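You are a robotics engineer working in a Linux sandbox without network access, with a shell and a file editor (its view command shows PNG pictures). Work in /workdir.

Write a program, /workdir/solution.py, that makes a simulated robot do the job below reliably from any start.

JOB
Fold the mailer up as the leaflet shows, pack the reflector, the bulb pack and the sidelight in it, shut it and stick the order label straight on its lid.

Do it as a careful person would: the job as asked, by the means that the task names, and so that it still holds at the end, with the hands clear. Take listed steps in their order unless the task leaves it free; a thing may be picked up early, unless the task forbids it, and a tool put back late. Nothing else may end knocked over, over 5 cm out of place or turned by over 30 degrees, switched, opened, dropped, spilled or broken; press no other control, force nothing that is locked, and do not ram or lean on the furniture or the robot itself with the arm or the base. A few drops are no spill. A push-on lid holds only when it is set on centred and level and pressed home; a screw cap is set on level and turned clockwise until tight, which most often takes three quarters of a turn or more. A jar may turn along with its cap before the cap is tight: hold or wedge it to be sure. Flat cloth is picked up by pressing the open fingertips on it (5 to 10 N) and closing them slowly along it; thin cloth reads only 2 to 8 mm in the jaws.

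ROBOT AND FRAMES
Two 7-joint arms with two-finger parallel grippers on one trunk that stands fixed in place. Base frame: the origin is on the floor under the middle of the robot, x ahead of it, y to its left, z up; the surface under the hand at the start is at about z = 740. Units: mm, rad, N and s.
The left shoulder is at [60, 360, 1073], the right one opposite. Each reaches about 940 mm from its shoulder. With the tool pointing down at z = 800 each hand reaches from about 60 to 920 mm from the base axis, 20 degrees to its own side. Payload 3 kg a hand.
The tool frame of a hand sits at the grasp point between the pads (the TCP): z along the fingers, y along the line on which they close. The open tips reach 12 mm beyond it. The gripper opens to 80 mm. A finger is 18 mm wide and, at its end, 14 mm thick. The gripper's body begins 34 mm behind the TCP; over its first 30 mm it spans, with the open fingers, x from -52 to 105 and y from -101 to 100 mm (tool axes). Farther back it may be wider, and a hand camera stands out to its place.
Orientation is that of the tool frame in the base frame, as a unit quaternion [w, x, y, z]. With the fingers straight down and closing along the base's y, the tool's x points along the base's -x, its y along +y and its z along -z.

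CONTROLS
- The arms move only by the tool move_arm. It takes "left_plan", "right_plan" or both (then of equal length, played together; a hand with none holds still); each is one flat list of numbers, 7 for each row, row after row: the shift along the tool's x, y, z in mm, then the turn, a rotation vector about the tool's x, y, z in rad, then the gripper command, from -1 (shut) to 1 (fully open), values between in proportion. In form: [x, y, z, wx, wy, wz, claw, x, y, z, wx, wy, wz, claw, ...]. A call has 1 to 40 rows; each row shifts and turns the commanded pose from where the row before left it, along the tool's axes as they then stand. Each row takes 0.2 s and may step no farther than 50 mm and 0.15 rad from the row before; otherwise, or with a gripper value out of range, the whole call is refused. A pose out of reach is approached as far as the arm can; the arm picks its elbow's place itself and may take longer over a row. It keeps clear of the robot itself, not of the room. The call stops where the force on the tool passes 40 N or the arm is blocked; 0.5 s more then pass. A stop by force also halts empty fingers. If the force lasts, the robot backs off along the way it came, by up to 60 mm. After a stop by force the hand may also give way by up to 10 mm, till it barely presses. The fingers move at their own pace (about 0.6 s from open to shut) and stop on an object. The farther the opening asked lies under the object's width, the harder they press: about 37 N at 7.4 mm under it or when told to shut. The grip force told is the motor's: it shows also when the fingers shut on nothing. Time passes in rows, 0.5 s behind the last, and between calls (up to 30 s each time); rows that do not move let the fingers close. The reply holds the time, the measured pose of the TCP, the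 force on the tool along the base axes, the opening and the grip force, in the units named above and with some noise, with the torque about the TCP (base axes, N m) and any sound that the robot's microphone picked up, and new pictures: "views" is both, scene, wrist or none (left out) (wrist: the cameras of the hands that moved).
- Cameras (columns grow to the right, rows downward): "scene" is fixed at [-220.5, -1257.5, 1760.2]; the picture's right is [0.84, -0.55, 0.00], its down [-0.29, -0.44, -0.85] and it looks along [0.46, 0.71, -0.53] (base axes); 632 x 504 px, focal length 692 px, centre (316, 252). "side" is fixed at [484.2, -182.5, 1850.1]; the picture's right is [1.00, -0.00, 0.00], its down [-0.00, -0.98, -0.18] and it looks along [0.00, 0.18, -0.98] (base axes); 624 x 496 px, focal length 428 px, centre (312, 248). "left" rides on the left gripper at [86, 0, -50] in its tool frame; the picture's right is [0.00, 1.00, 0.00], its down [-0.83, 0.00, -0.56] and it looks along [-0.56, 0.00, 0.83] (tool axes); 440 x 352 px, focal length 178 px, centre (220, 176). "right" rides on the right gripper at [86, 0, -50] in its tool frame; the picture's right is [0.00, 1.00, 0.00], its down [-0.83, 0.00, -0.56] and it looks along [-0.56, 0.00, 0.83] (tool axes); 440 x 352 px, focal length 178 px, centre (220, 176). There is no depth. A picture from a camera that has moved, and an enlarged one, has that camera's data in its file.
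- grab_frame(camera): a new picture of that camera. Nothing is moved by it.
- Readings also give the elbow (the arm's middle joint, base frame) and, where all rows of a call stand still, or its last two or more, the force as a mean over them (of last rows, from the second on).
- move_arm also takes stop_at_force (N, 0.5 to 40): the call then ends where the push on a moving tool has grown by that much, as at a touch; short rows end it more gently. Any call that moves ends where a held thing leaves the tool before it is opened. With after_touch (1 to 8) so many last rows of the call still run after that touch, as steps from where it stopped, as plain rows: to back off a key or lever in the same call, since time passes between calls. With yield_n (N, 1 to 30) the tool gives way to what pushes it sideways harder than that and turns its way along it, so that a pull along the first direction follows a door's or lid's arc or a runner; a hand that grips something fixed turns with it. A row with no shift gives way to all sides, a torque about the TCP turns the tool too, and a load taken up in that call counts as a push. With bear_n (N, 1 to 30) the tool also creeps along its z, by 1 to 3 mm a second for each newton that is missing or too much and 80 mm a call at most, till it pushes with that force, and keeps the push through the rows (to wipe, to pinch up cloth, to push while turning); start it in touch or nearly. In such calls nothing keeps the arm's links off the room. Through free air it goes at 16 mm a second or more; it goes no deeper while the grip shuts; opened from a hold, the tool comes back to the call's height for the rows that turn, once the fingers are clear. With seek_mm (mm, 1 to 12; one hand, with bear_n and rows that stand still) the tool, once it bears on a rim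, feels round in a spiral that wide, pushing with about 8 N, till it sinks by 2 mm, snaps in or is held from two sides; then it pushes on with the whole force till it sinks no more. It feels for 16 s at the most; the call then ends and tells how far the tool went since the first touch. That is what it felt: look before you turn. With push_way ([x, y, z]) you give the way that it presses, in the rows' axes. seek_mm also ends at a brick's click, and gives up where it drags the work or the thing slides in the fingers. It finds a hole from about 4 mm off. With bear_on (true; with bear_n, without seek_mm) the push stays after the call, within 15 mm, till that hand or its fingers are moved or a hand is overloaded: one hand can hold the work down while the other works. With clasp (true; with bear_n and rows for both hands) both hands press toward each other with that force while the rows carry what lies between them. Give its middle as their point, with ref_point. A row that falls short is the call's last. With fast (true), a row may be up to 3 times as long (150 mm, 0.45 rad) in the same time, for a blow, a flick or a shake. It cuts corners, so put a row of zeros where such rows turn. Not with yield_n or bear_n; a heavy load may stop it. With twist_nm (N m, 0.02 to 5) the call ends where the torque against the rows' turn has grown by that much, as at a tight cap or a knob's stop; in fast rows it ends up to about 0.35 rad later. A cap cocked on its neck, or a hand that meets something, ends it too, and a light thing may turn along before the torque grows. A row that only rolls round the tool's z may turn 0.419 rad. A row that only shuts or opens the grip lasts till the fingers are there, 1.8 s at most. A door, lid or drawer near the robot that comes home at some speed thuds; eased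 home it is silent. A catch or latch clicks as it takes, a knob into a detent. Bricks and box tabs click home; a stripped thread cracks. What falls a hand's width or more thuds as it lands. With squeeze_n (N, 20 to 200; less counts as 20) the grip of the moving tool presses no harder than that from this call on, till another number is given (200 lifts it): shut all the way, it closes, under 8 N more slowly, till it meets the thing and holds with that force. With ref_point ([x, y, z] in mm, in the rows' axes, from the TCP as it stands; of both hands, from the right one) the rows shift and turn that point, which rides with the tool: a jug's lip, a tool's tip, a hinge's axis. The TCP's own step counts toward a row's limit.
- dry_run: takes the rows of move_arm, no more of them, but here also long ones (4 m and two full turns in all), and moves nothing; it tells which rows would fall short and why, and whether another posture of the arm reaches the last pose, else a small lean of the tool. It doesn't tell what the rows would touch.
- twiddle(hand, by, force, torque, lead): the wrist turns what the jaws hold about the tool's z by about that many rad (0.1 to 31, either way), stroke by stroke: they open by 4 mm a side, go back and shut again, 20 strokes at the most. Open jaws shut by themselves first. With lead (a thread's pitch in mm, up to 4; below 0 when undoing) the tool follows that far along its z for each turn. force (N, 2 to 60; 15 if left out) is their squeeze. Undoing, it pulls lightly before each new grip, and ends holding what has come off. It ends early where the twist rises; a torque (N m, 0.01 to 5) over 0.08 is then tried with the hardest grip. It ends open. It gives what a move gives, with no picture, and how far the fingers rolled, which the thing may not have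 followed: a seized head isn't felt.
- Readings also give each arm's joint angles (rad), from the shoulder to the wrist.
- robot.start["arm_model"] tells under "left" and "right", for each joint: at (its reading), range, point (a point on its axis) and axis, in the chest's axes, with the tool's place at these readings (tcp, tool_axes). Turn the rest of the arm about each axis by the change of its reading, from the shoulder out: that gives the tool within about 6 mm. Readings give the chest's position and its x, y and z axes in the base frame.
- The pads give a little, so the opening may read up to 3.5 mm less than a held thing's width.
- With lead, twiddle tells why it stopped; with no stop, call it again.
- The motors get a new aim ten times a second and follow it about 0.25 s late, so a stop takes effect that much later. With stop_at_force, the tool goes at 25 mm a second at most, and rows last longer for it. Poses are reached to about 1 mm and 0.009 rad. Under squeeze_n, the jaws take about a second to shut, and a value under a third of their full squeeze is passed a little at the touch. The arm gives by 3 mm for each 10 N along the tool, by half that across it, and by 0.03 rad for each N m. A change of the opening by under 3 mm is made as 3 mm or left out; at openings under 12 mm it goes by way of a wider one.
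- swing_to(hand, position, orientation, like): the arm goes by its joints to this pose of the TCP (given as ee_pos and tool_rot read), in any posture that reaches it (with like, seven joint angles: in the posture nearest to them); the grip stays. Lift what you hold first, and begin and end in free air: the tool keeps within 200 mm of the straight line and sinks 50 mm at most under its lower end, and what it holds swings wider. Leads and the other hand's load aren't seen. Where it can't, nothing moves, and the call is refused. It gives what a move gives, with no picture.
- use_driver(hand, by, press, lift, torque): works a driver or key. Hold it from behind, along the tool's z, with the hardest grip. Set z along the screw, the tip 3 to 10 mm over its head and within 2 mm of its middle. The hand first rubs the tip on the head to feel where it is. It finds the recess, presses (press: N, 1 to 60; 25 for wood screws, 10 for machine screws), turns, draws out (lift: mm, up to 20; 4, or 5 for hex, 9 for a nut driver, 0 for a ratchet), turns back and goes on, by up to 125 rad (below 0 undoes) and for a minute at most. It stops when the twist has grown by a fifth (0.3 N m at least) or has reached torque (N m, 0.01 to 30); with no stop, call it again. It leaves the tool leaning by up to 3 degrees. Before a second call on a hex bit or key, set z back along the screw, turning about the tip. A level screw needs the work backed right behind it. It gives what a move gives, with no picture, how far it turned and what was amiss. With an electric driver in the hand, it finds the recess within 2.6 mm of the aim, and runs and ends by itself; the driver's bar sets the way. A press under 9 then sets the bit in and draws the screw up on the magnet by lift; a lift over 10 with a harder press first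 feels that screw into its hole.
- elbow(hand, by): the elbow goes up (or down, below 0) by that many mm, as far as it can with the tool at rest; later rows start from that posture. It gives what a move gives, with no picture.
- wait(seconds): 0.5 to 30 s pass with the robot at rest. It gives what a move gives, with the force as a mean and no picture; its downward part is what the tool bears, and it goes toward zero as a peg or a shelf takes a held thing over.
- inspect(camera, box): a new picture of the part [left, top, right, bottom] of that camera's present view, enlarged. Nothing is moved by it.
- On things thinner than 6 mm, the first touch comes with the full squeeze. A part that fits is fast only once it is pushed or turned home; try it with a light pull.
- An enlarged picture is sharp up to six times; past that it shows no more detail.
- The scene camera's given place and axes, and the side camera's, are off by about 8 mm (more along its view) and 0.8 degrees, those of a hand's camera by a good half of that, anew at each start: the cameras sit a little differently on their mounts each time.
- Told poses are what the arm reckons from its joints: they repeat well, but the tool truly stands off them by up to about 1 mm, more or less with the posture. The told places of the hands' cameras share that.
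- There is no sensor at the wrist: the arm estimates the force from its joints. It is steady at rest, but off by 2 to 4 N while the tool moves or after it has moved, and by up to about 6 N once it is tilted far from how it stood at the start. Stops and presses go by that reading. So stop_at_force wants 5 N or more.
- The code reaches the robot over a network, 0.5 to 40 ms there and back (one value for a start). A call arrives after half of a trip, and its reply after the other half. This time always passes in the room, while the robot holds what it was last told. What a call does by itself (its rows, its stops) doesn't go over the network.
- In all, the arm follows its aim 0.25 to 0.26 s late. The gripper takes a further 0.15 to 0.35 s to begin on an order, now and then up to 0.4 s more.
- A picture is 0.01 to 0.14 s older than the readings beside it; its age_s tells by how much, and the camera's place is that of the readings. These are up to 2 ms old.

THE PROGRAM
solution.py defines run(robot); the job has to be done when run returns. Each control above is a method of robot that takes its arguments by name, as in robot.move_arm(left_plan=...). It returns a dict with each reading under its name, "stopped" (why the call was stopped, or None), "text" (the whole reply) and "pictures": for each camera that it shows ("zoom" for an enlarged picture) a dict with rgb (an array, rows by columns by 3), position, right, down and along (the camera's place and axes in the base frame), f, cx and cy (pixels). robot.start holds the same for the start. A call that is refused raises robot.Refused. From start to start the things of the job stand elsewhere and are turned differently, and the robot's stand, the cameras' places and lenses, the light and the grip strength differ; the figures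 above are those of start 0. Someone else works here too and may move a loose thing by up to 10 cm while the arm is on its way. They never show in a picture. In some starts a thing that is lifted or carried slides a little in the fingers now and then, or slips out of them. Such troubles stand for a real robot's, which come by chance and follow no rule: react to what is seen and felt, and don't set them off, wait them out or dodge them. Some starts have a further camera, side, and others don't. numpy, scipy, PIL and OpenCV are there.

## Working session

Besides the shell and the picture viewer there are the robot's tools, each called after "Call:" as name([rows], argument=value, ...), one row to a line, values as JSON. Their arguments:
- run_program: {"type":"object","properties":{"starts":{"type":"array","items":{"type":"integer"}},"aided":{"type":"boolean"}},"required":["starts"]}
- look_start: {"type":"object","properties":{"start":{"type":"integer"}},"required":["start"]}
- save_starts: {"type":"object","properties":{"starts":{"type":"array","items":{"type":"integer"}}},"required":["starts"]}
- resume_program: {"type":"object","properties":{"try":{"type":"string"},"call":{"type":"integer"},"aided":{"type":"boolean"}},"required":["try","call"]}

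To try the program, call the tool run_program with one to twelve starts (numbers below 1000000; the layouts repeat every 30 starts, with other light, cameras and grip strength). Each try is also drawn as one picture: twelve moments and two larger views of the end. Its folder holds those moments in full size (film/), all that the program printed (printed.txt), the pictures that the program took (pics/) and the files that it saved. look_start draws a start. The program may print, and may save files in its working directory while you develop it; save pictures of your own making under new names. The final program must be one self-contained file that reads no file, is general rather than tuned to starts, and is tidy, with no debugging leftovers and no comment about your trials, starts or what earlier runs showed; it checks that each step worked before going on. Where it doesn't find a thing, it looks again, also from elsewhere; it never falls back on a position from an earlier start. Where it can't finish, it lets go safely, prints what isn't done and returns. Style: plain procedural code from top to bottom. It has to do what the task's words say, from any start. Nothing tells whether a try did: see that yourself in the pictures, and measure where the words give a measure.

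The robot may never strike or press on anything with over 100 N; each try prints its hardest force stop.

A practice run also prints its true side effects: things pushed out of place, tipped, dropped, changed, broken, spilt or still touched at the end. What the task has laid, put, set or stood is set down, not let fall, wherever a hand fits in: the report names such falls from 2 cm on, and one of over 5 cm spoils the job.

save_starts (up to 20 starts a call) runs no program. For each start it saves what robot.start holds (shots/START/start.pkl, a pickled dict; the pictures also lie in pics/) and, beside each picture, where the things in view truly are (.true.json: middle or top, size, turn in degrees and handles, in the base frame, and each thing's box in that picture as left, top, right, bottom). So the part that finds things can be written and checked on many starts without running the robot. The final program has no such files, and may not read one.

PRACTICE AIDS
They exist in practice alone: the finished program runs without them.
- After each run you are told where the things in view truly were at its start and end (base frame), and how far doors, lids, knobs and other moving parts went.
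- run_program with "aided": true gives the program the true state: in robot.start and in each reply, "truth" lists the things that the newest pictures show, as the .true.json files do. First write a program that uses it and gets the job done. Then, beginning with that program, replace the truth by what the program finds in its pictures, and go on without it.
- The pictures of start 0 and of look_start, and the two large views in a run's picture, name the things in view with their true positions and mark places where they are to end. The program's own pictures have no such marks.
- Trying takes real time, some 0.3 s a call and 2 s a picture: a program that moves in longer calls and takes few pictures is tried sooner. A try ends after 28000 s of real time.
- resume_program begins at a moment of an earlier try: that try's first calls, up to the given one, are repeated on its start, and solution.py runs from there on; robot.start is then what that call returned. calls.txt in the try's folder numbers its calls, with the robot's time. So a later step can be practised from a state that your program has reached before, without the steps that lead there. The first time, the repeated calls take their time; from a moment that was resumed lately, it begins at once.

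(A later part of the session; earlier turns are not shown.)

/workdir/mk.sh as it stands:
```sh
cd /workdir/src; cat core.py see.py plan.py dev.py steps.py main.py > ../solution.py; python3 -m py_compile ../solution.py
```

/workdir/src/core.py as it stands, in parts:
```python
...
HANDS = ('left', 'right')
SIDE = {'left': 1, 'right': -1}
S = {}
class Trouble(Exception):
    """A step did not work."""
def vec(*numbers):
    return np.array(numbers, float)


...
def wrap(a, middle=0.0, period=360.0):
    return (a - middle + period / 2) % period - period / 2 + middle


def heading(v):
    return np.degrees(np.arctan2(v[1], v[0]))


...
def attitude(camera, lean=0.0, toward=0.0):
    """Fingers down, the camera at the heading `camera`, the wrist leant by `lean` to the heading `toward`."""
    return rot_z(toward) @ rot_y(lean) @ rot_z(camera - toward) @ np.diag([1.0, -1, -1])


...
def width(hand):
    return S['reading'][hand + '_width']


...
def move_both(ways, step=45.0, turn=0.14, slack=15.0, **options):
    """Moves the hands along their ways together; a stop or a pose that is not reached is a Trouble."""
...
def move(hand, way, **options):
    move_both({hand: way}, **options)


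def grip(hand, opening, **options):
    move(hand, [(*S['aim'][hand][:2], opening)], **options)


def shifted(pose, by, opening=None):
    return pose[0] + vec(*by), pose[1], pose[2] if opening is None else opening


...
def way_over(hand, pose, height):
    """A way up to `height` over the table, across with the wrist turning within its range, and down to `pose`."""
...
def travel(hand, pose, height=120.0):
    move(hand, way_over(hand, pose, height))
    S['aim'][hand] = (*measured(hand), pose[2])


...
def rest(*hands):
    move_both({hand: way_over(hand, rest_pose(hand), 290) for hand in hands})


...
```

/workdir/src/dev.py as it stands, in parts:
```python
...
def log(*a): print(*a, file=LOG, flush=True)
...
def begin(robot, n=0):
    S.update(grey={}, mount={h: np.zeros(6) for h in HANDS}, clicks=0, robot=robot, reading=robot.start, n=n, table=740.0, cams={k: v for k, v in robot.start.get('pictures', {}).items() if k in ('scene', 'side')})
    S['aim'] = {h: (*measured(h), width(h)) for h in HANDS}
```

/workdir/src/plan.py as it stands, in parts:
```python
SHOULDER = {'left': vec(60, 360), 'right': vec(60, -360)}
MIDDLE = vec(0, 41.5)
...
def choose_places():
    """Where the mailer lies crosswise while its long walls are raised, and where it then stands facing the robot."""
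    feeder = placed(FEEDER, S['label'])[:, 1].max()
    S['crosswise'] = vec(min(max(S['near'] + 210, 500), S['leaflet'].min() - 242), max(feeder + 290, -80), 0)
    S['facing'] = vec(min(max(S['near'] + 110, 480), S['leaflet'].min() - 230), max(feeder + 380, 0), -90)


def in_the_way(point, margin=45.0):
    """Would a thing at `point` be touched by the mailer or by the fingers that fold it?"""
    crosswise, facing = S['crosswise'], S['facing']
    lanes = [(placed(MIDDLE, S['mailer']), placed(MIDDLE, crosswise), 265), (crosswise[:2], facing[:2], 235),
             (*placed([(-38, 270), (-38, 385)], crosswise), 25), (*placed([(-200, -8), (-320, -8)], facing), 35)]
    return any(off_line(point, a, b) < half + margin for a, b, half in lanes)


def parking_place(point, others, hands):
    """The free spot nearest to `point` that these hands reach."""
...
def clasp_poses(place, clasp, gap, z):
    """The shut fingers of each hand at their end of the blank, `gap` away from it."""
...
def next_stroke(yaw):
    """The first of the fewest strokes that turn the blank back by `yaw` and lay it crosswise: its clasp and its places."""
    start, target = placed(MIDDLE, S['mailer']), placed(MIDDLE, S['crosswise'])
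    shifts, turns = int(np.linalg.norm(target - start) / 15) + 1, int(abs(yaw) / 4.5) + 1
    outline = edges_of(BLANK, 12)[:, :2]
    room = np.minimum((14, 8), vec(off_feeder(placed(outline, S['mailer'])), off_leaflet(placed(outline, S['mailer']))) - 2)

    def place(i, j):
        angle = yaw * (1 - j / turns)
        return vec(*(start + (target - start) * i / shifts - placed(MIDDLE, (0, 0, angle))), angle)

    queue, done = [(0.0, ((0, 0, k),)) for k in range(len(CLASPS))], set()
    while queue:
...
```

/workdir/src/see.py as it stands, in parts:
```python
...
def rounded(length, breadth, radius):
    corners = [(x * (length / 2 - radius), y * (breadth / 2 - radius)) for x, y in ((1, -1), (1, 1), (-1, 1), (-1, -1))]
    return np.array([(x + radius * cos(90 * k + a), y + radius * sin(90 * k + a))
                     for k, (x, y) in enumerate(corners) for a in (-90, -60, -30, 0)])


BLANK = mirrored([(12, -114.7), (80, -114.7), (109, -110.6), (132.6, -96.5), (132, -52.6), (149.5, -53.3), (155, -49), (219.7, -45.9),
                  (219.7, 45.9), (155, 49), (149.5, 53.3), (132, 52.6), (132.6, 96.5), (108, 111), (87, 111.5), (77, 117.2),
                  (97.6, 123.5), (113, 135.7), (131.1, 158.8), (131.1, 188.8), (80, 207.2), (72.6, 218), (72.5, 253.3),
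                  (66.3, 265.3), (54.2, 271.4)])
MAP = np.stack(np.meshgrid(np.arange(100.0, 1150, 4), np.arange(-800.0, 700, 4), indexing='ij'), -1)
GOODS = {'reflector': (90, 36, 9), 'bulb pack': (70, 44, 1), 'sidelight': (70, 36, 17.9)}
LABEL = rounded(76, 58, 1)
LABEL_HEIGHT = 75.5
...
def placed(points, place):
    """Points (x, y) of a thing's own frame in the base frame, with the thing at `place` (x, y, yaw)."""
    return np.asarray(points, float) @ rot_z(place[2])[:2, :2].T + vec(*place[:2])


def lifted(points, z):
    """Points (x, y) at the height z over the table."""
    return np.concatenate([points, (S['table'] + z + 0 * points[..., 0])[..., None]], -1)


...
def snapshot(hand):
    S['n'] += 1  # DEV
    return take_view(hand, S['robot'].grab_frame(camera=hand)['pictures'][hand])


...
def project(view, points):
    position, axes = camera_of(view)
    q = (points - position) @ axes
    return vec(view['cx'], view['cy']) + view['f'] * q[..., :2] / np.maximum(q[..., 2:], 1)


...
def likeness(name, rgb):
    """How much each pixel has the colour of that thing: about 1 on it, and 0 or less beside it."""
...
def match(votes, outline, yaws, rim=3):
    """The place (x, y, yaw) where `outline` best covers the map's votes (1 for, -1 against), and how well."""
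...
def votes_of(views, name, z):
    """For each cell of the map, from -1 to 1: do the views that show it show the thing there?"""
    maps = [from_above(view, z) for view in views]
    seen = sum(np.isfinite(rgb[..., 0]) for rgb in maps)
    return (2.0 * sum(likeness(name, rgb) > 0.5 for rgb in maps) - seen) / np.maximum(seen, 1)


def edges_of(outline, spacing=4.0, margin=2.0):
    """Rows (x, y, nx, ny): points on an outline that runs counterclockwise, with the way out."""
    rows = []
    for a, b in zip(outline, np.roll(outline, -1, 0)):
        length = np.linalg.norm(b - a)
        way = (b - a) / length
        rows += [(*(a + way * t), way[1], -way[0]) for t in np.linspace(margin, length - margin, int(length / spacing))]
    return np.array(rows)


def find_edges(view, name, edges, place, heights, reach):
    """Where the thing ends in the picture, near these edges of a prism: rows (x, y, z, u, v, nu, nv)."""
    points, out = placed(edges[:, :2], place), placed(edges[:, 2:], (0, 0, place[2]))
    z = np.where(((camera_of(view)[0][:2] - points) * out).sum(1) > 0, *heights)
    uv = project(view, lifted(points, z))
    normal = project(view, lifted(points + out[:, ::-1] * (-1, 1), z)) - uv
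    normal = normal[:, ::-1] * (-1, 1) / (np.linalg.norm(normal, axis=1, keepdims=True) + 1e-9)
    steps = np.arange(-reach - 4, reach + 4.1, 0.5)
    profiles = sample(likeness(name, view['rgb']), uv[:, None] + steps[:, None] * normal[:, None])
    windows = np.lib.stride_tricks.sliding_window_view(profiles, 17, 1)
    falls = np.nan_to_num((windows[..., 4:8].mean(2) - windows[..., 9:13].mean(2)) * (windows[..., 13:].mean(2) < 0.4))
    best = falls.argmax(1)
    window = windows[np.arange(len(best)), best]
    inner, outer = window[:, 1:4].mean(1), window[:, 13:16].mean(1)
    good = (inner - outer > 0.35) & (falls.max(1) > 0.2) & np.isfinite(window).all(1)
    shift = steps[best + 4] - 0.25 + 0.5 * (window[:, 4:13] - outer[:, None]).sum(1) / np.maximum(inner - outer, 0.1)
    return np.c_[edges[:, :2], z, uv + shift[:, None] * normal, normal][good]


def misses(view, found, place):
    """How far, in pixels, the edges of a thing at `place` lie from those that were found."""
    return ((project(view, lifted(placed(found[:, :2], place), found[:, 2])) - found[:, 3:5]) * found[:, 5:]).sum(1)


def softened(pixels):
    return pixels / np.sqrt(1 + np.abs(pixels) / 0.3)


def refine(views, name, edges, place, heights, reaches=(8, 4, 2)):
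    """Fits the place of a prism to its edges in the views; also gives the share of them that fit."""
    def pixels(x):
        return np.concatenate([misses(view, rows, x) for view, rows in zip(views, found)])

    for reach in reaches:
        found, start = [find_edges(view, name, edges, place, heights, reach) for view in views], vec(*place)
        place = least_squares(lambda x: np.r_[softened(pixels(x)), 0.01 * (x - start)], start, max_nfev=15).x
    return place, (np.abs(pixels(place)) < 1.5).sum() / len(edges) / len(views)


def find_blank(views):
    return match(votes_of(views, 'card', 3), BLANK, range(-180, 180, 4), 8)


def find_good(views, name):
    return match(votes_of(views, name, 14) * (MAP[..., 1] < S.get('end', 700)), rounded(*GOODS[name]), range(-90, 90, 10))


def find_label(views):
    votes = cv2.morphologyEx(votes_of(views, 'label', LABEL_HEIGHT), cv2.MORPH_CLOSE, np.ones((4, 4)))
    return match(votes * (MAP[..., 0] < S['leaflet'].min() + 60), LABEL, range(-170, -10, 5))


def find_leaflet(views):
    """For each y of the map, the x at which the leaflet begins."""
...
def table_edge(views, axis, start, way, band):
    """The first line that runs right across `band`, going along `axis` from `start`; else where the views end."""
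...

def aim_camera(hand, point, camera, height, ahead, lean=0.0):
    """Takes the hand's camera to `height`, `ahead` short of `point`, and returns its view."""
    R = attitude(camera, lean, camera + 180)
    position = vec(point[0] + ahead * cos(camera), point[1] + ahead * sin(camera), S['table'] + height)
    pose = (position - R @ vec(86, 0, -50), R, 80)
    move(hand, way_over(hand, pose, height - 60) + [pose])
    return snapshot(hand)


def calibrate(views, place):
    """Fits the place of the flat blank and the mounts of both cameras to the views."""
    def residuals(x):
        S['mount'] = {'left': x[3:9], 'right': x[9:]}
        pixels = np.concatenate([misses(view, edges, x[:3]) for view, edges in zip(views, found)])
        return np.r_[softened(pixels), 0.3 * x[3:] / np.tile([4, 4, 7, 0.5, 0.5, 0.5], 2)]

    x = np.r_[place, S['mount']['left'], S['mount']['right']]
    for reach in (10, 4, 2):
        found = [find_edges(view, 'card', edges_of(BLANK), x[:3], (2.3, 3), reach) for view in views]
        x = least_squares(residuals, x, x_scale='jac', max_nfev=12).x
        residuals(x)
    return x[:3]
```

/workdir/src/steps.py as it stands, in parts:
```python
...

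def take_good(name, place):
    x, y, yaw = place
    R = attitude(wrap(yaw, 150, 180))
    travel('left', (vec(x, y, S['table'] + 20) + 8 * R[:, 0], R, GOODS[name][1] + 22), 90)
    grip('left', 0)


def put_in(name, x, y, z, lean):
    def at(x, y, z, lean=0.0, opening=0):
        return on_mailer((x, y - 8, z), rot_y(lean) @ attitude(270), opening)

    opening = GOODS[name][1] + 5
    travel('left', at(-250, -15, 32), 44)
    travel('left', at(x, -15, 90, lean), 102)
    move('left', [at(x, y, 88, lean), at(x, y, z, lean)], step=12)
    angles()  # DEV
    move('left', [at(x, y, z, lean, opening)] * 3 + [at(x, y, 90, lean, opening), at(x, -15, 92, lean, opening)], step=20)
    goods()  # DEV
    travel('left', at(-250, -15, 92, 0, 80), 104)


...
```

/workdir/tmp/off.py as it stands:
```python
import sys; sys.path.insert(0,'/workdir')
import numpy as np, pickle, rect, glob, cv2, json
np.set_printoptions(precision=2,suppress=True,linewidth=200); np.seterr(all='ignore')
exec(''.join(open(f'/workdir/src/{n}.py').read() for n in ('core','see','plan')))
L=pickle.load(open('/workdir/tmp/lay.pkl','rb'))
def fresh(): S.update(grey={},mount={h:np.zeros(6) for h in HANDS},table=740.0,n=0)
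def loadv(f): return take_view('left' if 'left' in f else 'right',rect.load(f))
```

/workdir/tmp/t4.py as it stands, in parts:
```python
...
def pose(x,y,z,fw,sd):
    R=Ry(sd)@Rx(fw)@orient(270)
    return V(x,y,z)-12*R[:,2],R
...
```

```bash
cd /workdir; python3 - <<'E'
s=open('src/plan.py').read()
s=s.replace("min(max(S['near'] + 110, 480), S['leaflet'].min() - 230)","min(max(S['near'] + 110, 490), S['leaflet'].min() - 195)")
open('src/plan.py','w').write(s)
s=open('src/see.py').read()
a=s.index('def edges_of'); b=s.index('def find_edges')
s=s[:a]+'''def edges_of(outline, heights=(2.3, 3), spacing=4.0):
    """Rows (x, y, nx, ny, foot, top): points on the sides of a prism, whose outline runs counterclockwise."""
    rows = []
    for a, b in zip(outline, np.roll(outline, -1, 0)):
        length = np.linalg.norm(b - a)
        way, count = (b - a) / length, int(length / spacing)
        rows += [(*(a + way * length * (k + 0.5) / count), way[1], -way[0], *heights) for k in range(count)]
    return np.array(rows)


'''+s[b:]
s=s.replace("def find_edges(view, name, edges, place, heights, reach)","def find_edges(view, name, edges, place, reach)").replace("placed(edges[:, 2:], (0, 0, place[2]))","placed(edges[:, 2:4], (0, 0, place[2]))").replace("sum(1) > 0, *heights)","sum(1) > 0, edges[:, 4], edges[:, 5])")
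s=s.replace("def refine(views, name, edges, place, heights, reaches","def refine(views, name, edges, place, reaches").replace("edges, place, heights, reach) for view","edges, place, reach) for view").replace("x[:3], (2.3, 3), reach","x[:3], reach")
s=s.replace("* (MAP[..., 1] < S.get('end', 700))","* (MAP[..., 1] < S['end'])")
a=s.index('def aim_camera'); b=s.index('def calibrate')
s=s[:a]+s[b:]
open('src/see.py','w').write(s)
s=open('src/plan.py').read()
s=s.replace("edges_of(BLANK, 12)","edges_of(BLANK, spacing=12)")
open('src/plan.py','w').write(s)
E
cat > src/look.py <<'E'


def look_from(poses):
    """Takes the hands to their poses, high over the work, and returns their views."""
    move_both({hand: way_over(hand, pose, pose[0][2] - S['table']) + [pose] for hand, pose in poses.items()})
    return [snapshot(hand) for hand in poses]


def look_around(hands=HANDS, rise=0.0):
    views = []
    for x, y, z, camera, lean in ((560, 440, 350, 90, 12), (560, 180, 320, 90, 0), (690, 190, 320, 20, 0),
                                  (580, 170, 320, 180, 0), (400, 170, 320, 180, 0)):
        views += look_from({hand: (vec(x - rise, SIDE[hand] * y - 40, S['table'] + z + rise),
                                   attitude(SIDE[hand] * camera, lean, -90 * SIDE[hand]), 80) for hand in hands})
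    return views


def survey():
    """Finds the blank, the goods, the label, the leaflet and the table's edges, and how the cameras sit."""
    for rise in (0, 40):
        views = look_around(rise=rise)
        blank, quality = find_blank(views)
        log('blank', blank, quality)  # DEV
        if quality < 0.6:
            continue
        S['mailer'] = calibrate(views, blank)
        S['leaflet'] = find_leaflet(views)
        S['near'] = table_edge(views[:4], 0, S['mailer'][0], -1, (-550, 400))
        S['end'] = table_edge(views[:1], 1, 380, 1, (S['near'] + 20, S['near'] + 450))
        found = {name: find_good(views, name) for name in GOODS}
        found['label'] = find_label(views[1:4:2])
        log(S['mailer'], S['mount'], 'near', S['near'], 'end', S['end'], 'far', S['leaflet'].min(), found)  # DEV
        if min(quality for _, quality in found.values()) > 0.3:
            S['goods'] = {name: found[name][0] for name in GOODS}
            S['label'] = refine(views[1:2], 'label', edges_of(LABEL, (LABEL_HEIGHT,) * 2), found['label'][0])[0]
            return
    raise Trouble('not all things of the job were found')


def mailer_outline():
    """What the mailer covers of the table as far as it is folded, and those of its edges that have a sure place."""
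    folded = S['folded']
    outline, edges = BLANK.copy(), edges_of(BLANK)
    box = edges_of(rounded(179.4, 106.6, 0.1), (0.5, 65))
    parts = {'front wall': (0, -1), 'back wall': (0, 1), 'left wall': (-1, 0), 'right wall': (1, 0)}
    for part, out in parts.items():
        limit = 89.7 if out[0] else 53.3
        if part in folded:
            outline -= np.maximum(outline @ out - limit, 0)[:, None] * out
            edges = edges[edges[:, :2] @ out < limit + 0.5]
            if part != 'back wall' or 'lid' in folded:
                edges = np.r_[edges, box[box[:, 2:4] @ out > 0.9]]
    return outline, edges


def look_at_mailer(hands=HANDS):
    """Measures anew where the mailer is, and returns the views."""
    outline, edges = mailer_outline()
    for attempt in range(3):
        x, y = placed(MIDDLE * ('back wall' not in S['folded']), S['mailer'])
        views = look_from({hand: (vec(max(x - 100, 380), y + 150 * SIDE[hand], S['table'] + 280 + 30 * attempt), attitude(180), 80) for hand in hands})
        place, share = refine(views, 'card', edges, S['mailer'])
        if share < 0.5:
            guess = match(votes_of(views, 'card', 3), outline, S['mailer'][2] + np.arange(-40, 41, 4), 4)[0]
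            place, share = max((place, share), refine(views, 'card', edges, guess, (16, 8, 4, 2)), key=lambda fit: fit[1])
        log(f"  look#{S['n']}", place.round(1), 'moved', (place - S['mailer']).round(1), round(share, 2))  # DEV
        if share > 0.3:
            S['mailer'] = place
            return views
    raise Trouble('the mailer was not found')
E
cat > src/move_things.py <<'E'


def over_good(hand, place, z, opening):
    """The grip across a thing that lies at `place`; the hand leans a little at the limits of its reach."""
    out = place[:2] - SHOULDER[hand]
    lean = (np.clip(np.linalg.norm(out), 325, 772) - np.linalg.norm(out)) / 4.3
    R = attitude(wrap(place[2], 150 * SIDE[hand], 180), lean, heading(out))
    return lifted(placed((8, 0), (*place[:2], heading(R[:, 0]))), z + 8) - 12 * R[:, 2], R, opening


def hand_for(place):
    return 'left' if np.linalg.norm(place[:2] - SHOULDER['left']) > 295 and place[1] > -150 else 'right'


def good_edges(name, z=0.0):
    return edges_of(rounded(*GOODS[name]), vec(*GOOD_SIDES[name]) + z, 2.5)


def search_good(hand, name):
    x, y, _ = S['goods'][name]
    for camera, height in ((180, 230), (100, 300)):
        views = look_from({hand: (vec(np.clip(x, 420, 720), min(y, 380), S['table'] + height), attitude(camera * SIDE[hand]), 80)})
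        place, quality = find_good(views, name)
        log('  search', name, place, quality)  # DEV
        if quality > 0.4:
            return refine(views, name, good_edges(name), place)[0]
    place, quality = find_good(look_around([hand]), name)
    if quality < 0.3:
        raise Trouble(f'the {name} was not found')
    return place


def take_good(hand, name):
    """Looks at the thing from close by and grips it; False if it isn't in the fingers then."""
    place, breadth = S['goods'][name], GOODS[name][1]
    hover = over_good(hand, place, 62, 80)
    move(hand, way_over(hand, hover, 110) + [hover])
    seen, share = refine([snapshot(hand)], name, good_edges(name), place, (14, 6, 3))
    log(f"  {name}#{S['n']}", seen.round(1), (seen - place).round(1), round(share, 2))  # DEV
    S['goods'][name] = seen if share > 0.45 else search_good(hand, name)
    if share <= 0.45 or np.linalg.norm(seen[:2] - place[:2]) > 15:
        return False
    try:
        move(hand, [over_good(hand, seen, z, breadth + 22) for z in (50, 30, 15, 6, 0)], stop_at_force=None)
        grip(hand, 0)
    except Trouble:
        move(hand, [shifted(S['aim'][hand], (0, 0, 50))])
    log('   width', width(hand))  # DEV
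    if holds(hand, name):
        return True
    grip(hand, 80)
    return False


def holds(hand, name):
    return -9 < width(hand) - GOODS[name][1] < 4


def put_aside(name):
    hand = hand_for(S['goods'][name])
    if hand == 'right':
        travel('left', (vec(430, 640, S['table'] + 300), attitude(180), 80), 300)
    if take_good(hand, name):
        others = [place[:2] for other_name, place in S['goods'].items() if other_name != name]
        spot = vec(*parking_place(S['goods'][name][:2], others, {hand, 'left'}), 0)
        move(hand, way_over(hand, over_good(hand, spot, 19, 0), 39), step=30)
        if holds(hand, name):
            move(hand, [over_good(hand, spot, 0.5, 0)], step=6)
            grip(hand, GOODS[name][1] + 22)
        S['goods'][name] = spot if width(hand) > 10 else search_good(hand, name)
    if hand == 'right':
        rest('right')


def clear_the_way():
    """Puts aside those of the goods that the folding would touch."""
    for _ in range(12):
        names = [name for name, place in S['goods'].items() if in_the_way(place[:2]) or hand_for(place) == 'right']
        if not names:
            return
        put_aside(max(names, key=lambda name: S['goods'][name][1]))
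    raise Trouble('the goods could not be put aside')


def lay_crosswise():
    """Slides and turns the flat blank between both hands, stroke by stroke, till its front faces the robot's right."""
    squeeze = 0.0
    for _ in range(9):
        look_at_mailer()
        S['mailer'][2] = yaw = wrap(S['mailer'][2])
        if abs(yaw) < 4 and np.abs(S['mailer'][:2] - S['crosswise'][:2]).max() < 8:
            return
        stroke = next_stroke(yaw) or next_stroke(yaw - 360 * np.sign(yaw))
        if not stroke:
            raise Trouble('there is no room to turn the blank')
        clasp, places = stroke
        log('stroke', clasp, places[0].round(), places[-1].round())  # DEV

        def hands_at(steps):
            return {hand: [clasp_poses(place, clasp, gap, z)[hand] for place, gap, z in steps] for hand in HANDS}

        move_both({hand: way_over(hand, pose, 120) for hand, pose in clasp_poses(places[0], clasp, 7, 10).items()})
        move_both(hands_at([(places[0], 6, 0.3), (places[0], -squeeze, 0.3)]), step=2.5)
        move_both(hands_at([(place, -squeeze, 0.3) for place in places]))
        move_both(hands_at([(places[-1], 5, 0.5), (places[-1], 7, 10), (places[-1], 7, 90)]))
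        S['mailer'] = places[-1]
    raise Trouble('the blank could not be turned')
E
sed -i 's/, stop_at_force=None//' src/move_things.py
sed -i "s/^LABEL = rounded/GOOD_SIDES = {'reflector': (8, 15), 'bulb pack': (1, 16), 'sidelight': (8, 13)}\nLABEL = rounded/" src/see.py
sed -i 's/plan.py dev.py steps.py/plan.py dev.py look.py move_things.py steps.py/' mk.sh
python3 - <<'E'
s=open('/workdir/src/steps.py').read()
a=s.index('def take_good'); b=s.index('def put_in'); s=s[:a]+s[b:]
open('/workdir/src/steps.py','w').write(s)
s=open('/workdir/src/dev.py').read()
s=s.replace("S.update(grey={},","np.set_printoptions(precision=2, suppress=True, linewidth=250); np.seterr(all='ignore')\n    S.update(folded=set(), grey={},")
open('/workdir/src/dev.py','w').write(s)
E
cat > src/main.py <<'E'


def run(robot):
    begin(robot); S['quiet'] = 1
    try:
        survey(); choose_places(); log(S['crosswise'], S['facing'])
        clear_the_way(); lay_crosswise()
    except Trouble as e:
        log('TROUBLE', e); print(e)
E
sh mk.sh
cat > logs.sh <<'E'
# logs of the latest run: sh logs.sh [width] [grep pattern]
k=$(ls /workdir/runs | tail -1 | cut -d_ -f1)
for d in /workdir/runs/${k}_*; do echo "== $d"; cat $(find $d -name log.txt) | grep -E "${2:-.}" | cut -c1-${1:-200}; done
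E
```

```text
(no output)
```

Call:
run_program(starts=[5,9,13])

```text
start 5: the program ran to its end; ended at 37 s after 26 calls; force stops 0; side effects: sp bulbs is still touched; picture: runs/049_start5/film.png
truly, at the start (base frame, mm): mailer middle [736.0, -32.0, 741.0], turned 77.0 degrees; reflector middle [559.0, 216.0, 748.0], turned -66.0 degrees; mailer inside top [732.0, -31.0, 743.0], turned 77.0 degrees; bulb pack middle [654.0, 229.0, 748.0], turned -29.0 degrees; sidelight middle [648.0, 339.0, 748.0], turned -18.0 degrees; order label middle [519.0, -300.0, 816.0], turned -99.0 degrees; label feeder middle [573.0, -308.0, 777.0], turned -99.0 degrees; mailer left back ear middle [632.0, -119.0, 741.0], turned to 0.0 degrees (shut 90.0, open 0.0); mailer left lid wing middle [553.0, -93.0, 741.0], turned to 0.0 degrees (shut 90.0, open 0.0); mailer left inner wall middle [694.0, -216.0, 741.0], turned to -0.0 degrees (shut 90.0, open 0.0); mailer left wall top middle [701.0, -183.0, 741.0], turned to -0.0 degrees (shut 90.0, open 0.0); mailer left outer wall middle [709.0, -149.0, 741.0], turned to -0.0 degrees (shut 90.0, open 0.0); mailer lid middle [576.0, 5.0, 741.0], turned to -0.0 degrees (shut 90.0, open 0.0); mailer back wall middle [655.0, -13.0, 741.0], turned to -0.0 degrees (shut 90.0, open 0.0); mailer left front ear middle [791.0, -155.0, 741.0], turned to -0.0 degrees (shut 90.0, open 0.0); mailer tuck flap middle [500.0, 22.0, 741.0], turned to -0.0 degrees (shut 90.0, open 0.0)
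truly, at the end (base frame, mm): mailer middle [736.0, -32.0, 741.0], turned 77.0 degrees; reflector middle [559.0, 216.0, 748.0], turned -66.0 degrees; mailer inside top [732.0, -31.0, 743.0], turned 77.0 degrees; bulb pack middle [654.0, 229.0, 748.0], turned -29.0 degrees; sidelight middle [721.0, 555.0, 748.0], turned -1.0 degrees; order label middle [519.0, -300.0, 816.0], turned -99.0 degrees; mailer right lid wing middle [598.0, 102.0, 741.0], turned to 0.0 degrees (shut 90.0, open 0.0); mailer right back ear middle [680.0, 91.0, 741.0], turned to 0.0 degrees (shut 90.0, open 0.0); mailer right inner wall middle [778.0, 152.0, 741.0], turned to -0.0 degrees (shut 90.0, open 0.0); mailer right wall top middle [770.0, 119.0, 741.0], turned to -0.0 degrees (shut 90.0, open 0.0); mailer right outer wall middle [763.0, 85.0, 741.0], turned to -0.0 degrees (shut 90.0, open 0.0); mailer lid middle [576.0, 5.0, 741.0], turned to -0.0 degrees (shut 90.0, open 0.0); mailer back wall middle [655.0, -13.0, 741.0], turned to -0.0 degrees (shut 90.0, open 0.0); mailer tuck flap middle [500.0, 22.0, 741.0], turned to -0.0 degrees (shut 90.0, open 0.0); mailer right front ear middle [839.0, 55.0, 741.0], turned to -0.0 degrees (shut 90.0, open 0.0); mailer front wall middle [816.0, -50.0, 741.0], turned to 0.0 degrees (shut 90.0, open 0.0)
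truly, parts that move: mailer left back ear turns from 90 (shut) to 0 (open) degrees: 0 at the start, 0 to 0 on the way, 0 at the end; mailer left lid wing turns from 90 (shut) to 0 (open) degrees: 0 at the start, 0 to 0 on the way, 0 at the end; mailer left inner wall turns from 90 (shut) to 0 (open) degrees: -0 at the start, -0 to -0 on the way, -0 at the end; mailer left wall top turns from 90 (shut) to 0 (open) degrees: -0 at the start, -0 to -0 on the way, -0 at the end; mailer left outer wall turns from 90 (shut) to 0 (open) degrees: -0 at the start, -0 to -0 on the way, -0 at the end; mailer lid turns from 90 (shut) to 0 (open) degrees: -0 at the start, -0 to -0 on the way, -0 at the end; mailer back wall turns from 90 (shut) to 0 (open) degrees: -0 at the start, -0 to -0 on the way, -0 at the end; mailer left front ear turns from 90 (shut) to 0 (open) degrees: -0 at the start, -0 to -0 on the way, -0 at the end
there is no free spot to put the goods aside

start 9: the program ran to its end; ended at 104 s after 75 calls; force stops 0; side effects: none; picture: runs/049_start9/film.png
truly, at the start (base frame, mm): mailer middle [402.0, -63.0, 741.0], turned -112.0 degrees; reflector middle [281.0, 283.0, 748.0], turned -68.0 degrees; mailer inside top [406.0, -64.0, 743.0], turned -112.0 degrees; bulb pack middle [515.0, 328.0, 748.0], turned -128.0 degrees; sidelight middle [400.0, 285.0, 748.0], turned 153.0 degrees; order label middle [424.0, -430.0, 816.0], turned -84.0 degrees; mailer lid middle [554.0, -126.0, 741.0], turned to -0.0 degrees (shut 90.0, open 0.0); mailer back wall middle [479.0, -95.0, 741.0], turned to -0.0 degrees (shut 90.0, open 0.0); mailer right lid wing middle [516.0, -218.0, 741.0], turned to 0.0 degrees (shut 90.0, open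 0.0); mailer right back ear middle [436.0, -193.0, 741.0], turned to 0.0 degrees (shut 90.0, open 0.0); mailer tuck flap middle [626.0, -155.0, 741.0], turned to -0.0 degrees (shut 90.0, open 0.0); mailer left lid wing middle [592.0, -33.0, 741.0], turned to 0.0 degrees (shut 90.0, open 0.0); mailer left back ear middle [518.0, 5.0, 741.0], turned to 0.0 degrees (shut 90.0, open 0.0); mailer right outer wall middle [356.0, -174.0, 741.0], turned to -0.0 degrees (shut 90.0, open 0.0); mailer right wall top middle [343.0, -206.0, 741.0], turned to -0.0 degrees (shut 90.0, open 0.0); mailer left inner wall middle [474.0, 112.0, 741.0], turned to -0.0 degrees (shut 90.0, open 0.0)
truly, at the end (base frame, mm): mailer middle [402.0, -63.0, 741.0], turned -112.0 degrees; reflector middle [380.0, 255.0, 748.0], turned 179.0 degrees; mailer inside top [406.0, -64.0, 743.0], turned -112.0 degrees; bulb pack middle [576.0, 299.0, 748.0], turned -180.0 degrees; sidelight middle [393.0, 390.0, 748.0], turned 179.0 degrees; order label middle [424.0, -430.0, 816.0], turned -84.0 degrees; label feeder middle [478.0, -425.0, 777.0], turned -84.0 degrees; mailer left inner wall middle [474.0, 112.0, 741.0], turned to -0.0 degrees (shut 90.0, open 0.0); mailer left wall top middle [461.0, 80.0, 741.0], turned to -0.0 degrees (shut 90.0, open 0.0); mailer left front ear middle [367.0, 68.0, 741.0], turned to -0.0 degrees (shut 90.0, open 0.0); mailer left outer wall middle [448.0, 48.0, 741.0], turned to -0.0 degrees (shut 90.0, open 0.0); mailer right lid wing middle [516.0, -218.0, 741.0], turned to 0.0 degrees (shut 90.0, open 0.0); mailer left back ear middle [518.0, 5.0, 741.0], turned to 0.0 degrees (shut 90.0, open 0.0); mailer right back ear middle [436.0, -193.0, 741.0], turned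 to 0.0 degrees (shut 90.0, open 0.0); mailer right inner wall middle [330.0, -238.0, 741.0], turned to -0.0 degrees (shut 90.0, open 0.0); mailer right wall top middle [343.0, -206.0, 741.0], turned to -0.0 degrees (shut 90.0, open 0.0)
truly, parts that move: mailer lid turns from 90 (shut) to 0 (open) degrees: -0 at the start, -0 to -0 on the way, -0 at the end; mailer back wall turns from 90 (shut) to 0 (open) degrees: -0 at the start, -0 to -0 on the way, -0 at the end; mailer right lid wing turns from 90 (shut) to 0 (open) degrees: 0 at the start, 0 to 0 on the way, 0 at the end; mailer right back ear turns from 90 (shut) to 0 (open) degrees: 0 at the start, 0 to 0 on the way, 0 at the end; mailer tuck flap turns from 90 (shut) to 0 (open) degrees: -0 at the start, -0 to -0 on the way, -0 at the end; mailer left lid wing turns from 90 (shut) to 0 (open) degrees: 0 at the start, 0 to 0 on the way, 0 at the end; mailer left back ear turns from 90 (shut) to 0 (open) degrees: 0 at the start, 0 to 0 on the way, 0 at the end; mailer right outer wall turns from 90 (shut) to 0 (open) degrees: -0 at the start, -0 to -0 on the way, -0 at the end
the goods could not be put aside

start 13: the program ran to its end; ended at 81 s after 66 calls; force stops 0; side effects: none; picture: runs/049_start13/film.png
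truly, at the start (base frame, mm): mailer middle [638.0, -58.0, 741.0], turned -180.0 degrees; reflector middle [595.0, 225.0, 748.0], turned 28.0 degrees; mailer inside top [638.0, -62.0, 743.0], turned -180.0 degrees; bulb pack middle [730.0, 257.0, 748.0], turned -164.0 degrees; sidelight middle [542.0, 378.0, 748.0], turned 48.0 degrees; order label middle [521.0, -472.0, 816.0], turned -78.0 degrees; mailer lid middle [638.0, -222.0, 741.0], turned to -0.0 degrees (shut 90.0, open 0.0); mailer right lid wing middle [538.0, -222.0, 741.0], turned to 0.0 degrees (shut 90.0, open 0.0); mailer tuck flap middle [638.0, -300.0, 741.0], turned to -0.0 degrees (shut 90.0, open 0.0); mailer back wall middle [638.0, -141.0, 741.0], turned to -0.0 degrees (shut 90.0, open 0.0); mailer right back ear middle [531.0, -140.0, 741.0], turned to 0.0 degrees (shut 90.0, open 0.0); mailer left lid wing middle [738.0, -222.0, 741.0], turned to 0.0 degrees (shut 90.0, open 0.0); mailer right front ear middle [531.0, 23.0, 741.0], turned to -0.0 degrees (shut 90.0, open 0.0); mailer left back ear middle [746.0, -139.0, 741.0], turned to 0.0 degrees (shut 90.0, open 0.0); mailer right outer wall middle [518.0, -58.0, 741.0], turned to -0.0 degrees (shut 90.0, open 0.0); label feeder middle [574.0, -461.0, 777.0], turned -78.0 degrees
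truly, at the end (base frame, mm): mailer middle [638.0, -58.0, 741.0], turned -180.0 degrees; reflector middle [595.0, 225.0, 748.0], turned 28.0 degrees; mailer inside top [638.0, -62.0, 743.0], turned -180.0 degrees; bulb pack middle [730.0, 257.0, 748.0], turned -164.0 degrees; sidelight middle [565.0, 391.0, 748.0], turned 0.0 degrees; order label middle [521.0, -472.0, 816.0], turned -78.0 degrees; mailer front wall middle [638.0, 25.0, 741.0], turned to 0.0 degrees (shut 90.0, open 0.0); mailer right front ear middle [531.0, 23.0, 741.0], turned to -0.0 degrees (shut 90.0, open 0.0); mailer left front ear middle [746.0, 24.0, 741.0], turned to -0.0 degrees (shut 90.0, open 0.0); mailer right lid wing middle [538.0, -222.0, 741.0], turned to 0.0 degrees (shut 90.0, open 0.0); mailer right back ear middle [531.0, -140.0, 741.0], turned to 0.0 degrees (shut 90.0, open 0.0); mailer right inner wall middle [449.0, -58.0, 741.0], turned to -0.0 degrees (shut 90.0, open 0.0); mailer right wall top middle [483.0, -58.0, 741.0], turned to -0.0 degrees (shut 90.0, open 0.0); mailer right outer wall middle [518.0, -58.0, 741.0], turned to -0.0 degrees (shut 90.0, open 0.0); mailer lid middle [638.0, -222.0, 741.0], turned to -0.0 degrees (shut 90.0, open 0.0); mailer left outer wall middle [758.0, -58.0, 741.0], turned to -0.0 degrees (shut 90.0, open 0.0)
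truly, parts that move: mailer lid turns from 90 (shut) to 0 (open) degrees: -0 at the start, -0 to -0 on the way, -0 at the end; mailer right lid wing turns from 90 (shut) to 0 (open) degrees: 0 at the start, 0 to 0 on the way, 0 at the end; mailer tuck flap turns from 90 (shut) to 0 (open) degrees: -0 at the start, -0 to -0 on the way, -0 at the end; mailer back wall turns from 90 (shut) to 0 (open) degrees: -0 at the start, -0 to -0 on the way, -0 at the end; mailer right back ear turns from 90 (shut) to 0 (open) degrees: 0 at the start, 0 to 0 on the way, 0 at the end; mailer left lid wing turns from 90 (shut) to 0 (open) degrees: 0 at the start, 0 to 0 on the way, 0 at the end; mailer right front ear turns from 90 (shut) to 0 (open) degrees: -0 at the start, -0 to -0 on the way, -0 at the end; mailer left back ear turns from 90 (shut) to 0 (open) degrees: 0 at the start, 0 to 0 on the way, 0 at the end
the goods could not be put aside
```

```bash
cd /workdir; sh logs.sh 420
```

```text
== /workdir/runs/049_start13
blank [ 640.  -56. -180.] 0.9211509
[ 637.92  -57.8  -179.94] {'left': array([ 2.01,  1.32, -7.3 ,  0.32, -0.46,  0.19]), 'right': array([-3.55, -2.49,  0.23,  0.24,  0.03,  0.3 ])} near 404.0 end 596.0 far 860.0 {'reflector': (array([592., 224.,  30.]), np.float32(0.8203833)), 'bulb pack': (array([728., 256.,  10.]), np.float32(0.6690422)), 'sidelight': (array([540., 376.,  50.]), np.float32(0.7090908)), 'label': (array([ 524., -468.,  -75.]), np.floa
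[614. -80.   0.] [514.   0. -90.]
  sidelight#17 [541.2 378.2  45.7] [ 1.2  2.2 -4.3] 0.58
   width 29.9
  reflector#24 [596.  225.5  27.6] [ 4.   1.5 -2.4] 0.3
  search reflector [592. 224.  30.] 0.91608393
  reflector#28 [595.9 225.7  29.7] [-0.6  0.   2.7] 0.33
  search reflector [592. 224.  30.] 0.9114219
  reflector#32 [596.  225.8  28.7] [-0.4  0.   1.5] 0.28
  search reflector [592. 224.  30.] 0.91608393
  reflector#36 [596.  225.8  28.8] [-0.4  0.1  1.7] 0.3
  search reflector [592. 224.  30.] 0.91608393
  reflector#40 [595.7 225.8  29.2] [-0.8  0.1  2.2] 0.3
  search reflector [592. 224.  30.] 0.9114219
  reflector#44 [596.1 225.6  27.7] [-0.2 -0.1  0.4] 0.39
  search reflector [592. 224.  30.] 0.9114219
  reflector#48 [595.9 225.8  28.6] [-0.8  0.1  1.4] 0.3
  search reflector [592. 224.  30.] 0.9114219
  reflector#52 [596.1 225.4  27.6] [-0.2 -0.5  0.5] 0.33
  search reflector [592. 224.  30.] 0.9207459
  reflector#56 [596.1 225.6  28.9] [-0.3 -0.1  1.9] 0.35
  search reflector [592. 224.  30.] 0.9114219
  reflector#60 [596.1 225.4  26.9] [-0.3 -0.2  0. ] 0.37
  search reflector [592. 224.  30.] 0.9207459
  reflector#64 [596.2 225.6  27.7] [-0.1  0.2  0.8] 0.33
  search reflector [592. 224.  30.] 0.91608393
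TROUBLE the goods could not be put aside
== /workdir/runs/049_start5
blank [740. -28.  76.] 0.89299005
[736.29 -31.78  77.01] {'left': array([ 3.28,  1.45, -2.45,  0.24, -0.72,  0.12]), 'right': array([ 3.24, -2.22,  4.79,  0.83, -0.12, -0.36])} near 652.0 end 648.0 far 1000.0 {'reflector': (array([560., 216., -70.]), np.float32(0.87285286)), 'bulb pack': (array([656., 228., -30.]), np.float32(0.61427814)), 'sidelight': (array([648., 340., -20.]), np.float32(0.74526674)), 'label': (array([ 524., -296.,  -95.]), np.flo
[758.   56.2   0. ] [762.  146.2 -90. ]
  sidelight#17 [649.1 339.6 -17.5] [ 1.1 -0.4  2.5] 0.76
   width 30.4
  bulb pack#24 [654.2 229.  -29.2] [-1.8  1.   0.8] 1.0
   width 42.6
TROUBLE there is no free spot to put the goods aside
== /workdir/runs/049_start9
blank [ 400.  -68. -112.] 0.88869
[ 402.25  -63.82 -112.23] {'left': array([ 1.72, -2.92,  4.83,  0.45, -0.08,  0.12]), 'right': array([  0.51,   2.83, -11.65,   0.09,  -1.06,  -0.03])} near 204.0 end 596.0 far 708.0 {'reflector': (array([280., 284., -70.]), np.float32(0.85144925)), 'bulb pack': (array([516., 328.,  50.]), np.float32(0.5252267)), 'sidelight': (array([400., 288., -20.]), np.float32(0.76104414)), 'label': (array([ 428., -428.,  -85.]),
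[466.   -67.66   0.  ] [490.    22.34 -90.  ]
  bulb pack#17 [515.7 328.4  51.8] [-0.3  0.4  1.8] 1.0
#18 t23 l p -398 -45 15 e -0.5 -0.2 -7.2 F 4 -6 18 w65 
   width 0.0
  bulb pack#22 [515.7 328.4  51.8] [0. 0. 0.] 0.0
  search bulb pack [572. 276.  50.] 0.6571429
  sidelight#26 [400.7 285.2 -27.9] [ 0.7 -2.8 -7.9] 0.71
   width 29.8
  reflector#34 [281.5 283.5 -66. ] [ 1.5 -0.5  4. ] 0.48
   width 31.2
  bulb pack#42 [571.8 276.1  48.6] [-1.6  0.1 -0.2] 1.0
   width 42.0
  reflector#49 [381.4 255.7  -0.6] [ 2.4  0.7 -0.6] 0.18
  search reflector [380. 252.   0.] 0.8878504
  reflector#53 [381.5 255.4  -0.1] [0.5 0.4 1.6] 0.16
  search reflector [380. 252.   0.] 0.88785046
  reflector#57 [381.3 255.6   0.3] [-0.1  0.4  2.2] 0.35
  search reflector [380. 252.   0.] 0.88785034
  reflector#61 [381.4 255.2  -0.8] [-0.1 -0.   1. ] 0.13
  search reflector [380. 252.   0.] 0.88785046
  reflector#65 [381.5 255.4  -0.3] [0.3 0.2 1.6] 0.13
  search reflector [380. 252.   0.] 0.8878504
  reflector#69 [381.1 255.1  -0.6] [-0.2  0.   1.1] 0.12
  search reflector [380. 252.   0.] 0.88785046
  reflector#73 [381.3 255.1  -0.8] [-0.1  0.2  1.1] 0.15
  search reflector [380. 252.   0.] 0.8831775
TROUBLE the goods could not be put aside
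```

```bash
cd /workdir; cat > tmp/t13.py <<'E'
exec(open('/workdir/tmp/off.py').read())
ims=[]
for n,k,name,place,mt in ((13,24,'reflector',(595,225,28),[2.01,1.32,-7.3,.32,-.46,.19]),(9,49,'reflector',(380,255,179),[1.72,-2.92,4.83,.45,-.08,.12]),(13,17,'sidelight',(542,378,48),[2.01,1.32,-7.3,.32,-.46,.19]),(5,24,'bulb pack',(654,229,-29),[3.28,1.45,-2.45,.24,-.72,.12])):
    fresh(); S['mount']['left']=vec(*mt); fs=sorted(glob.glob(f'runs/049_start{n}/pics/*left.png')); loadv(fs[1])
    f=min(fs,key=lambda f:abs(int(f.split('/')[-1][:3])-k)); v=loadv(f); print(f)
    im=cv2.resize(cv2.imread(f)[90:290,130:310],None,fx=2.6,fy=2.6,interpolation=cv2.INTER_CUBIC)
    for z,col in ((0,(255,255,0)),(16,(0,255,0))):
        cv2.polylines(im,[np.int32(16*2.6*(project(v,lifted(placed(rounded(*GOODS[name]),place),z))-(130,90)))],True,col,1,cv2.LINE_AA,shift=4)
    ims.append(im)
cv2.imwrite('tmp/m.png',np.hstack(ims))
E
python3 tmp/t13.py
```

```text
runs/049_start13/pics/020_left.png
runs/049_start9/pics/051_left.png
runs/049_start13/pics/016_left.png
runs/049_start5/pics/020_left.png
```

View /workdir/tmp/m.png

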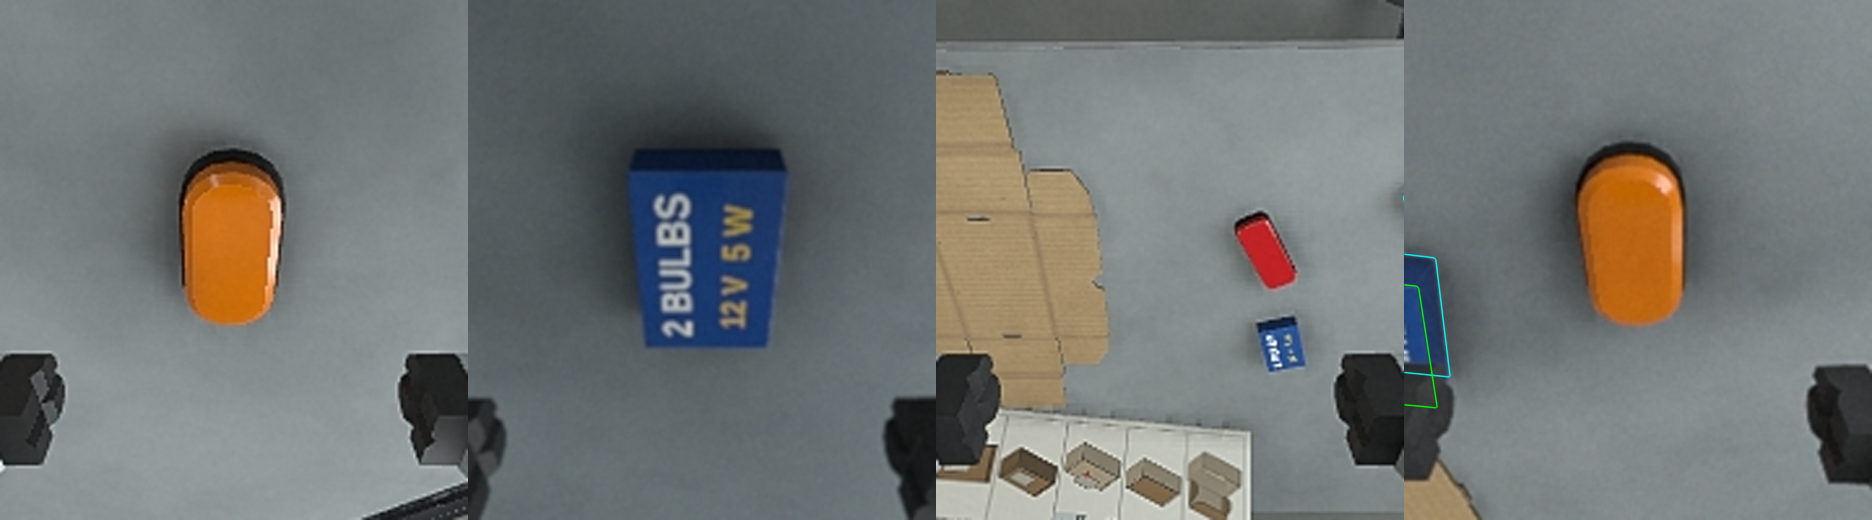

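```bash
cd /workdir; cat > tmp/t13.py <<'E'
exec(open('/workdir/tmp/off.py').read())
MT={13:[2.01,1.32,-7.3,.32,-.46,.19],9:[1.72,-2.92,4.83,.45,-.08,.12],5:[3.28,1.45,-2.45,.24,-.72,.12]}
for name in GOODS:
    D=[]
    for n in MT:
        fresh(); S['mount']['left']=vec(*MT[n]); t=L[n][name]; p=vec(*t['centre'][:2],t['yaw'])
        V=[loadv(f) for f in sorted(glob.glob(f'runs/049_start{n}/pics/*left.png'))[1:14]]
        near=[v for v in V[5:] if v['position'][2]<900 and np.linalg.norm(v['position'][:2]-p[:2])<110 and np.nan_to_num(likeness(name,v['rgb'])[150:200,200:240]).mean()>.4][:1]
        D.append((n,p,V[:5]+near*3,len(near)))
    def E(s):
        O=rounded(*s[:3]); O0=rounded(*GOODS[name]); rows=[]
        for a,b,l in zip(O,np.roll(O,-1,0),np.linalg.norm(O0-np.roll(O0,-1,0),axis=1)):
            c=int(l/2.5); w=(b-a)/np.linalg.norm(b-a); rows+=[(*(a+(b-a)*(k+.5)/c),w[1],-w[0],*s[3:5]) for k in range(c)]
        return np.array(rows)
    s=vec(*GOODS[name],*GOOD_SIDES[name]); P=np.array([d[1] for d in D])
    if name=='sidelight': s[:3]=(66,32,15.9)
    for it in range(4):
        e=E(s); F=[]
        for (n,_,V,_),p in zip(D,P):
            S['mount']['left']=vec(*MT[n]); fl=[]
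            for v in V:
                f=find_edges(v,name,e,p,4); i=np.array([np.abs(e[:,:2]-r[:2]).sum(1).argmin() for r in f],int); fl.append((f,i,np.where(f[:,2]==s[3],4,5)))
            F.append(fl)
        def res(y):
            e=E(y); o=[]
            for k,((n,p,V,_),fl) in enumerate(zip(D,F)):
                S['mount']['left']=vec(*MT[n])
                for v,(f,i,z) in zip(V,fl):
                    g=f.copy(); g[:,:2]=e[i,:2]; g[:,2]=e[i,z]; o.append(softened(misses(v,g,y[5+3*k:8+3*k])))
                o.append(.5*(y[5+3*k:8+3*k]-p))
            return np.concatenate(o)
        y=least_squares(res,np.r_[s,P.ravel()],max_nfev=10).x; s=y[:5]; s[2]=min(s[2],s[1]/2-.05); P=y[5:].reshape(-1,3)
    print(name,s,(P-[d[1] for d in D]).ravel(),[d[3] for d in D],np.median(np.abs(res(y))))
E
python3 tmp/t13.py
```

```text
reflector [87.31 33.04  8.32 10.43 15.03] [-0.87 -0.31  0.24 -0.15 -0.45  0.56  0.16  0.54 -0.1 ] [1, 1, 1] 0.16068291533330864
bulb pack [70.66 43.79 15.69  5.56 16.69] [-0.01 -0.34  0.07 -0.36 -0.83 -0.3  -0.78  0.75 -0.25] [0, 1, 1] 0.24582992672684015
sidelight [68.55 32.73 16.32  9.78 14.28] [-1.59 -0.59  0.23 -0.5   0.6  -0.11  0.    1.14  0.31] [1, 1, 1] 0.18002036111827074
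```

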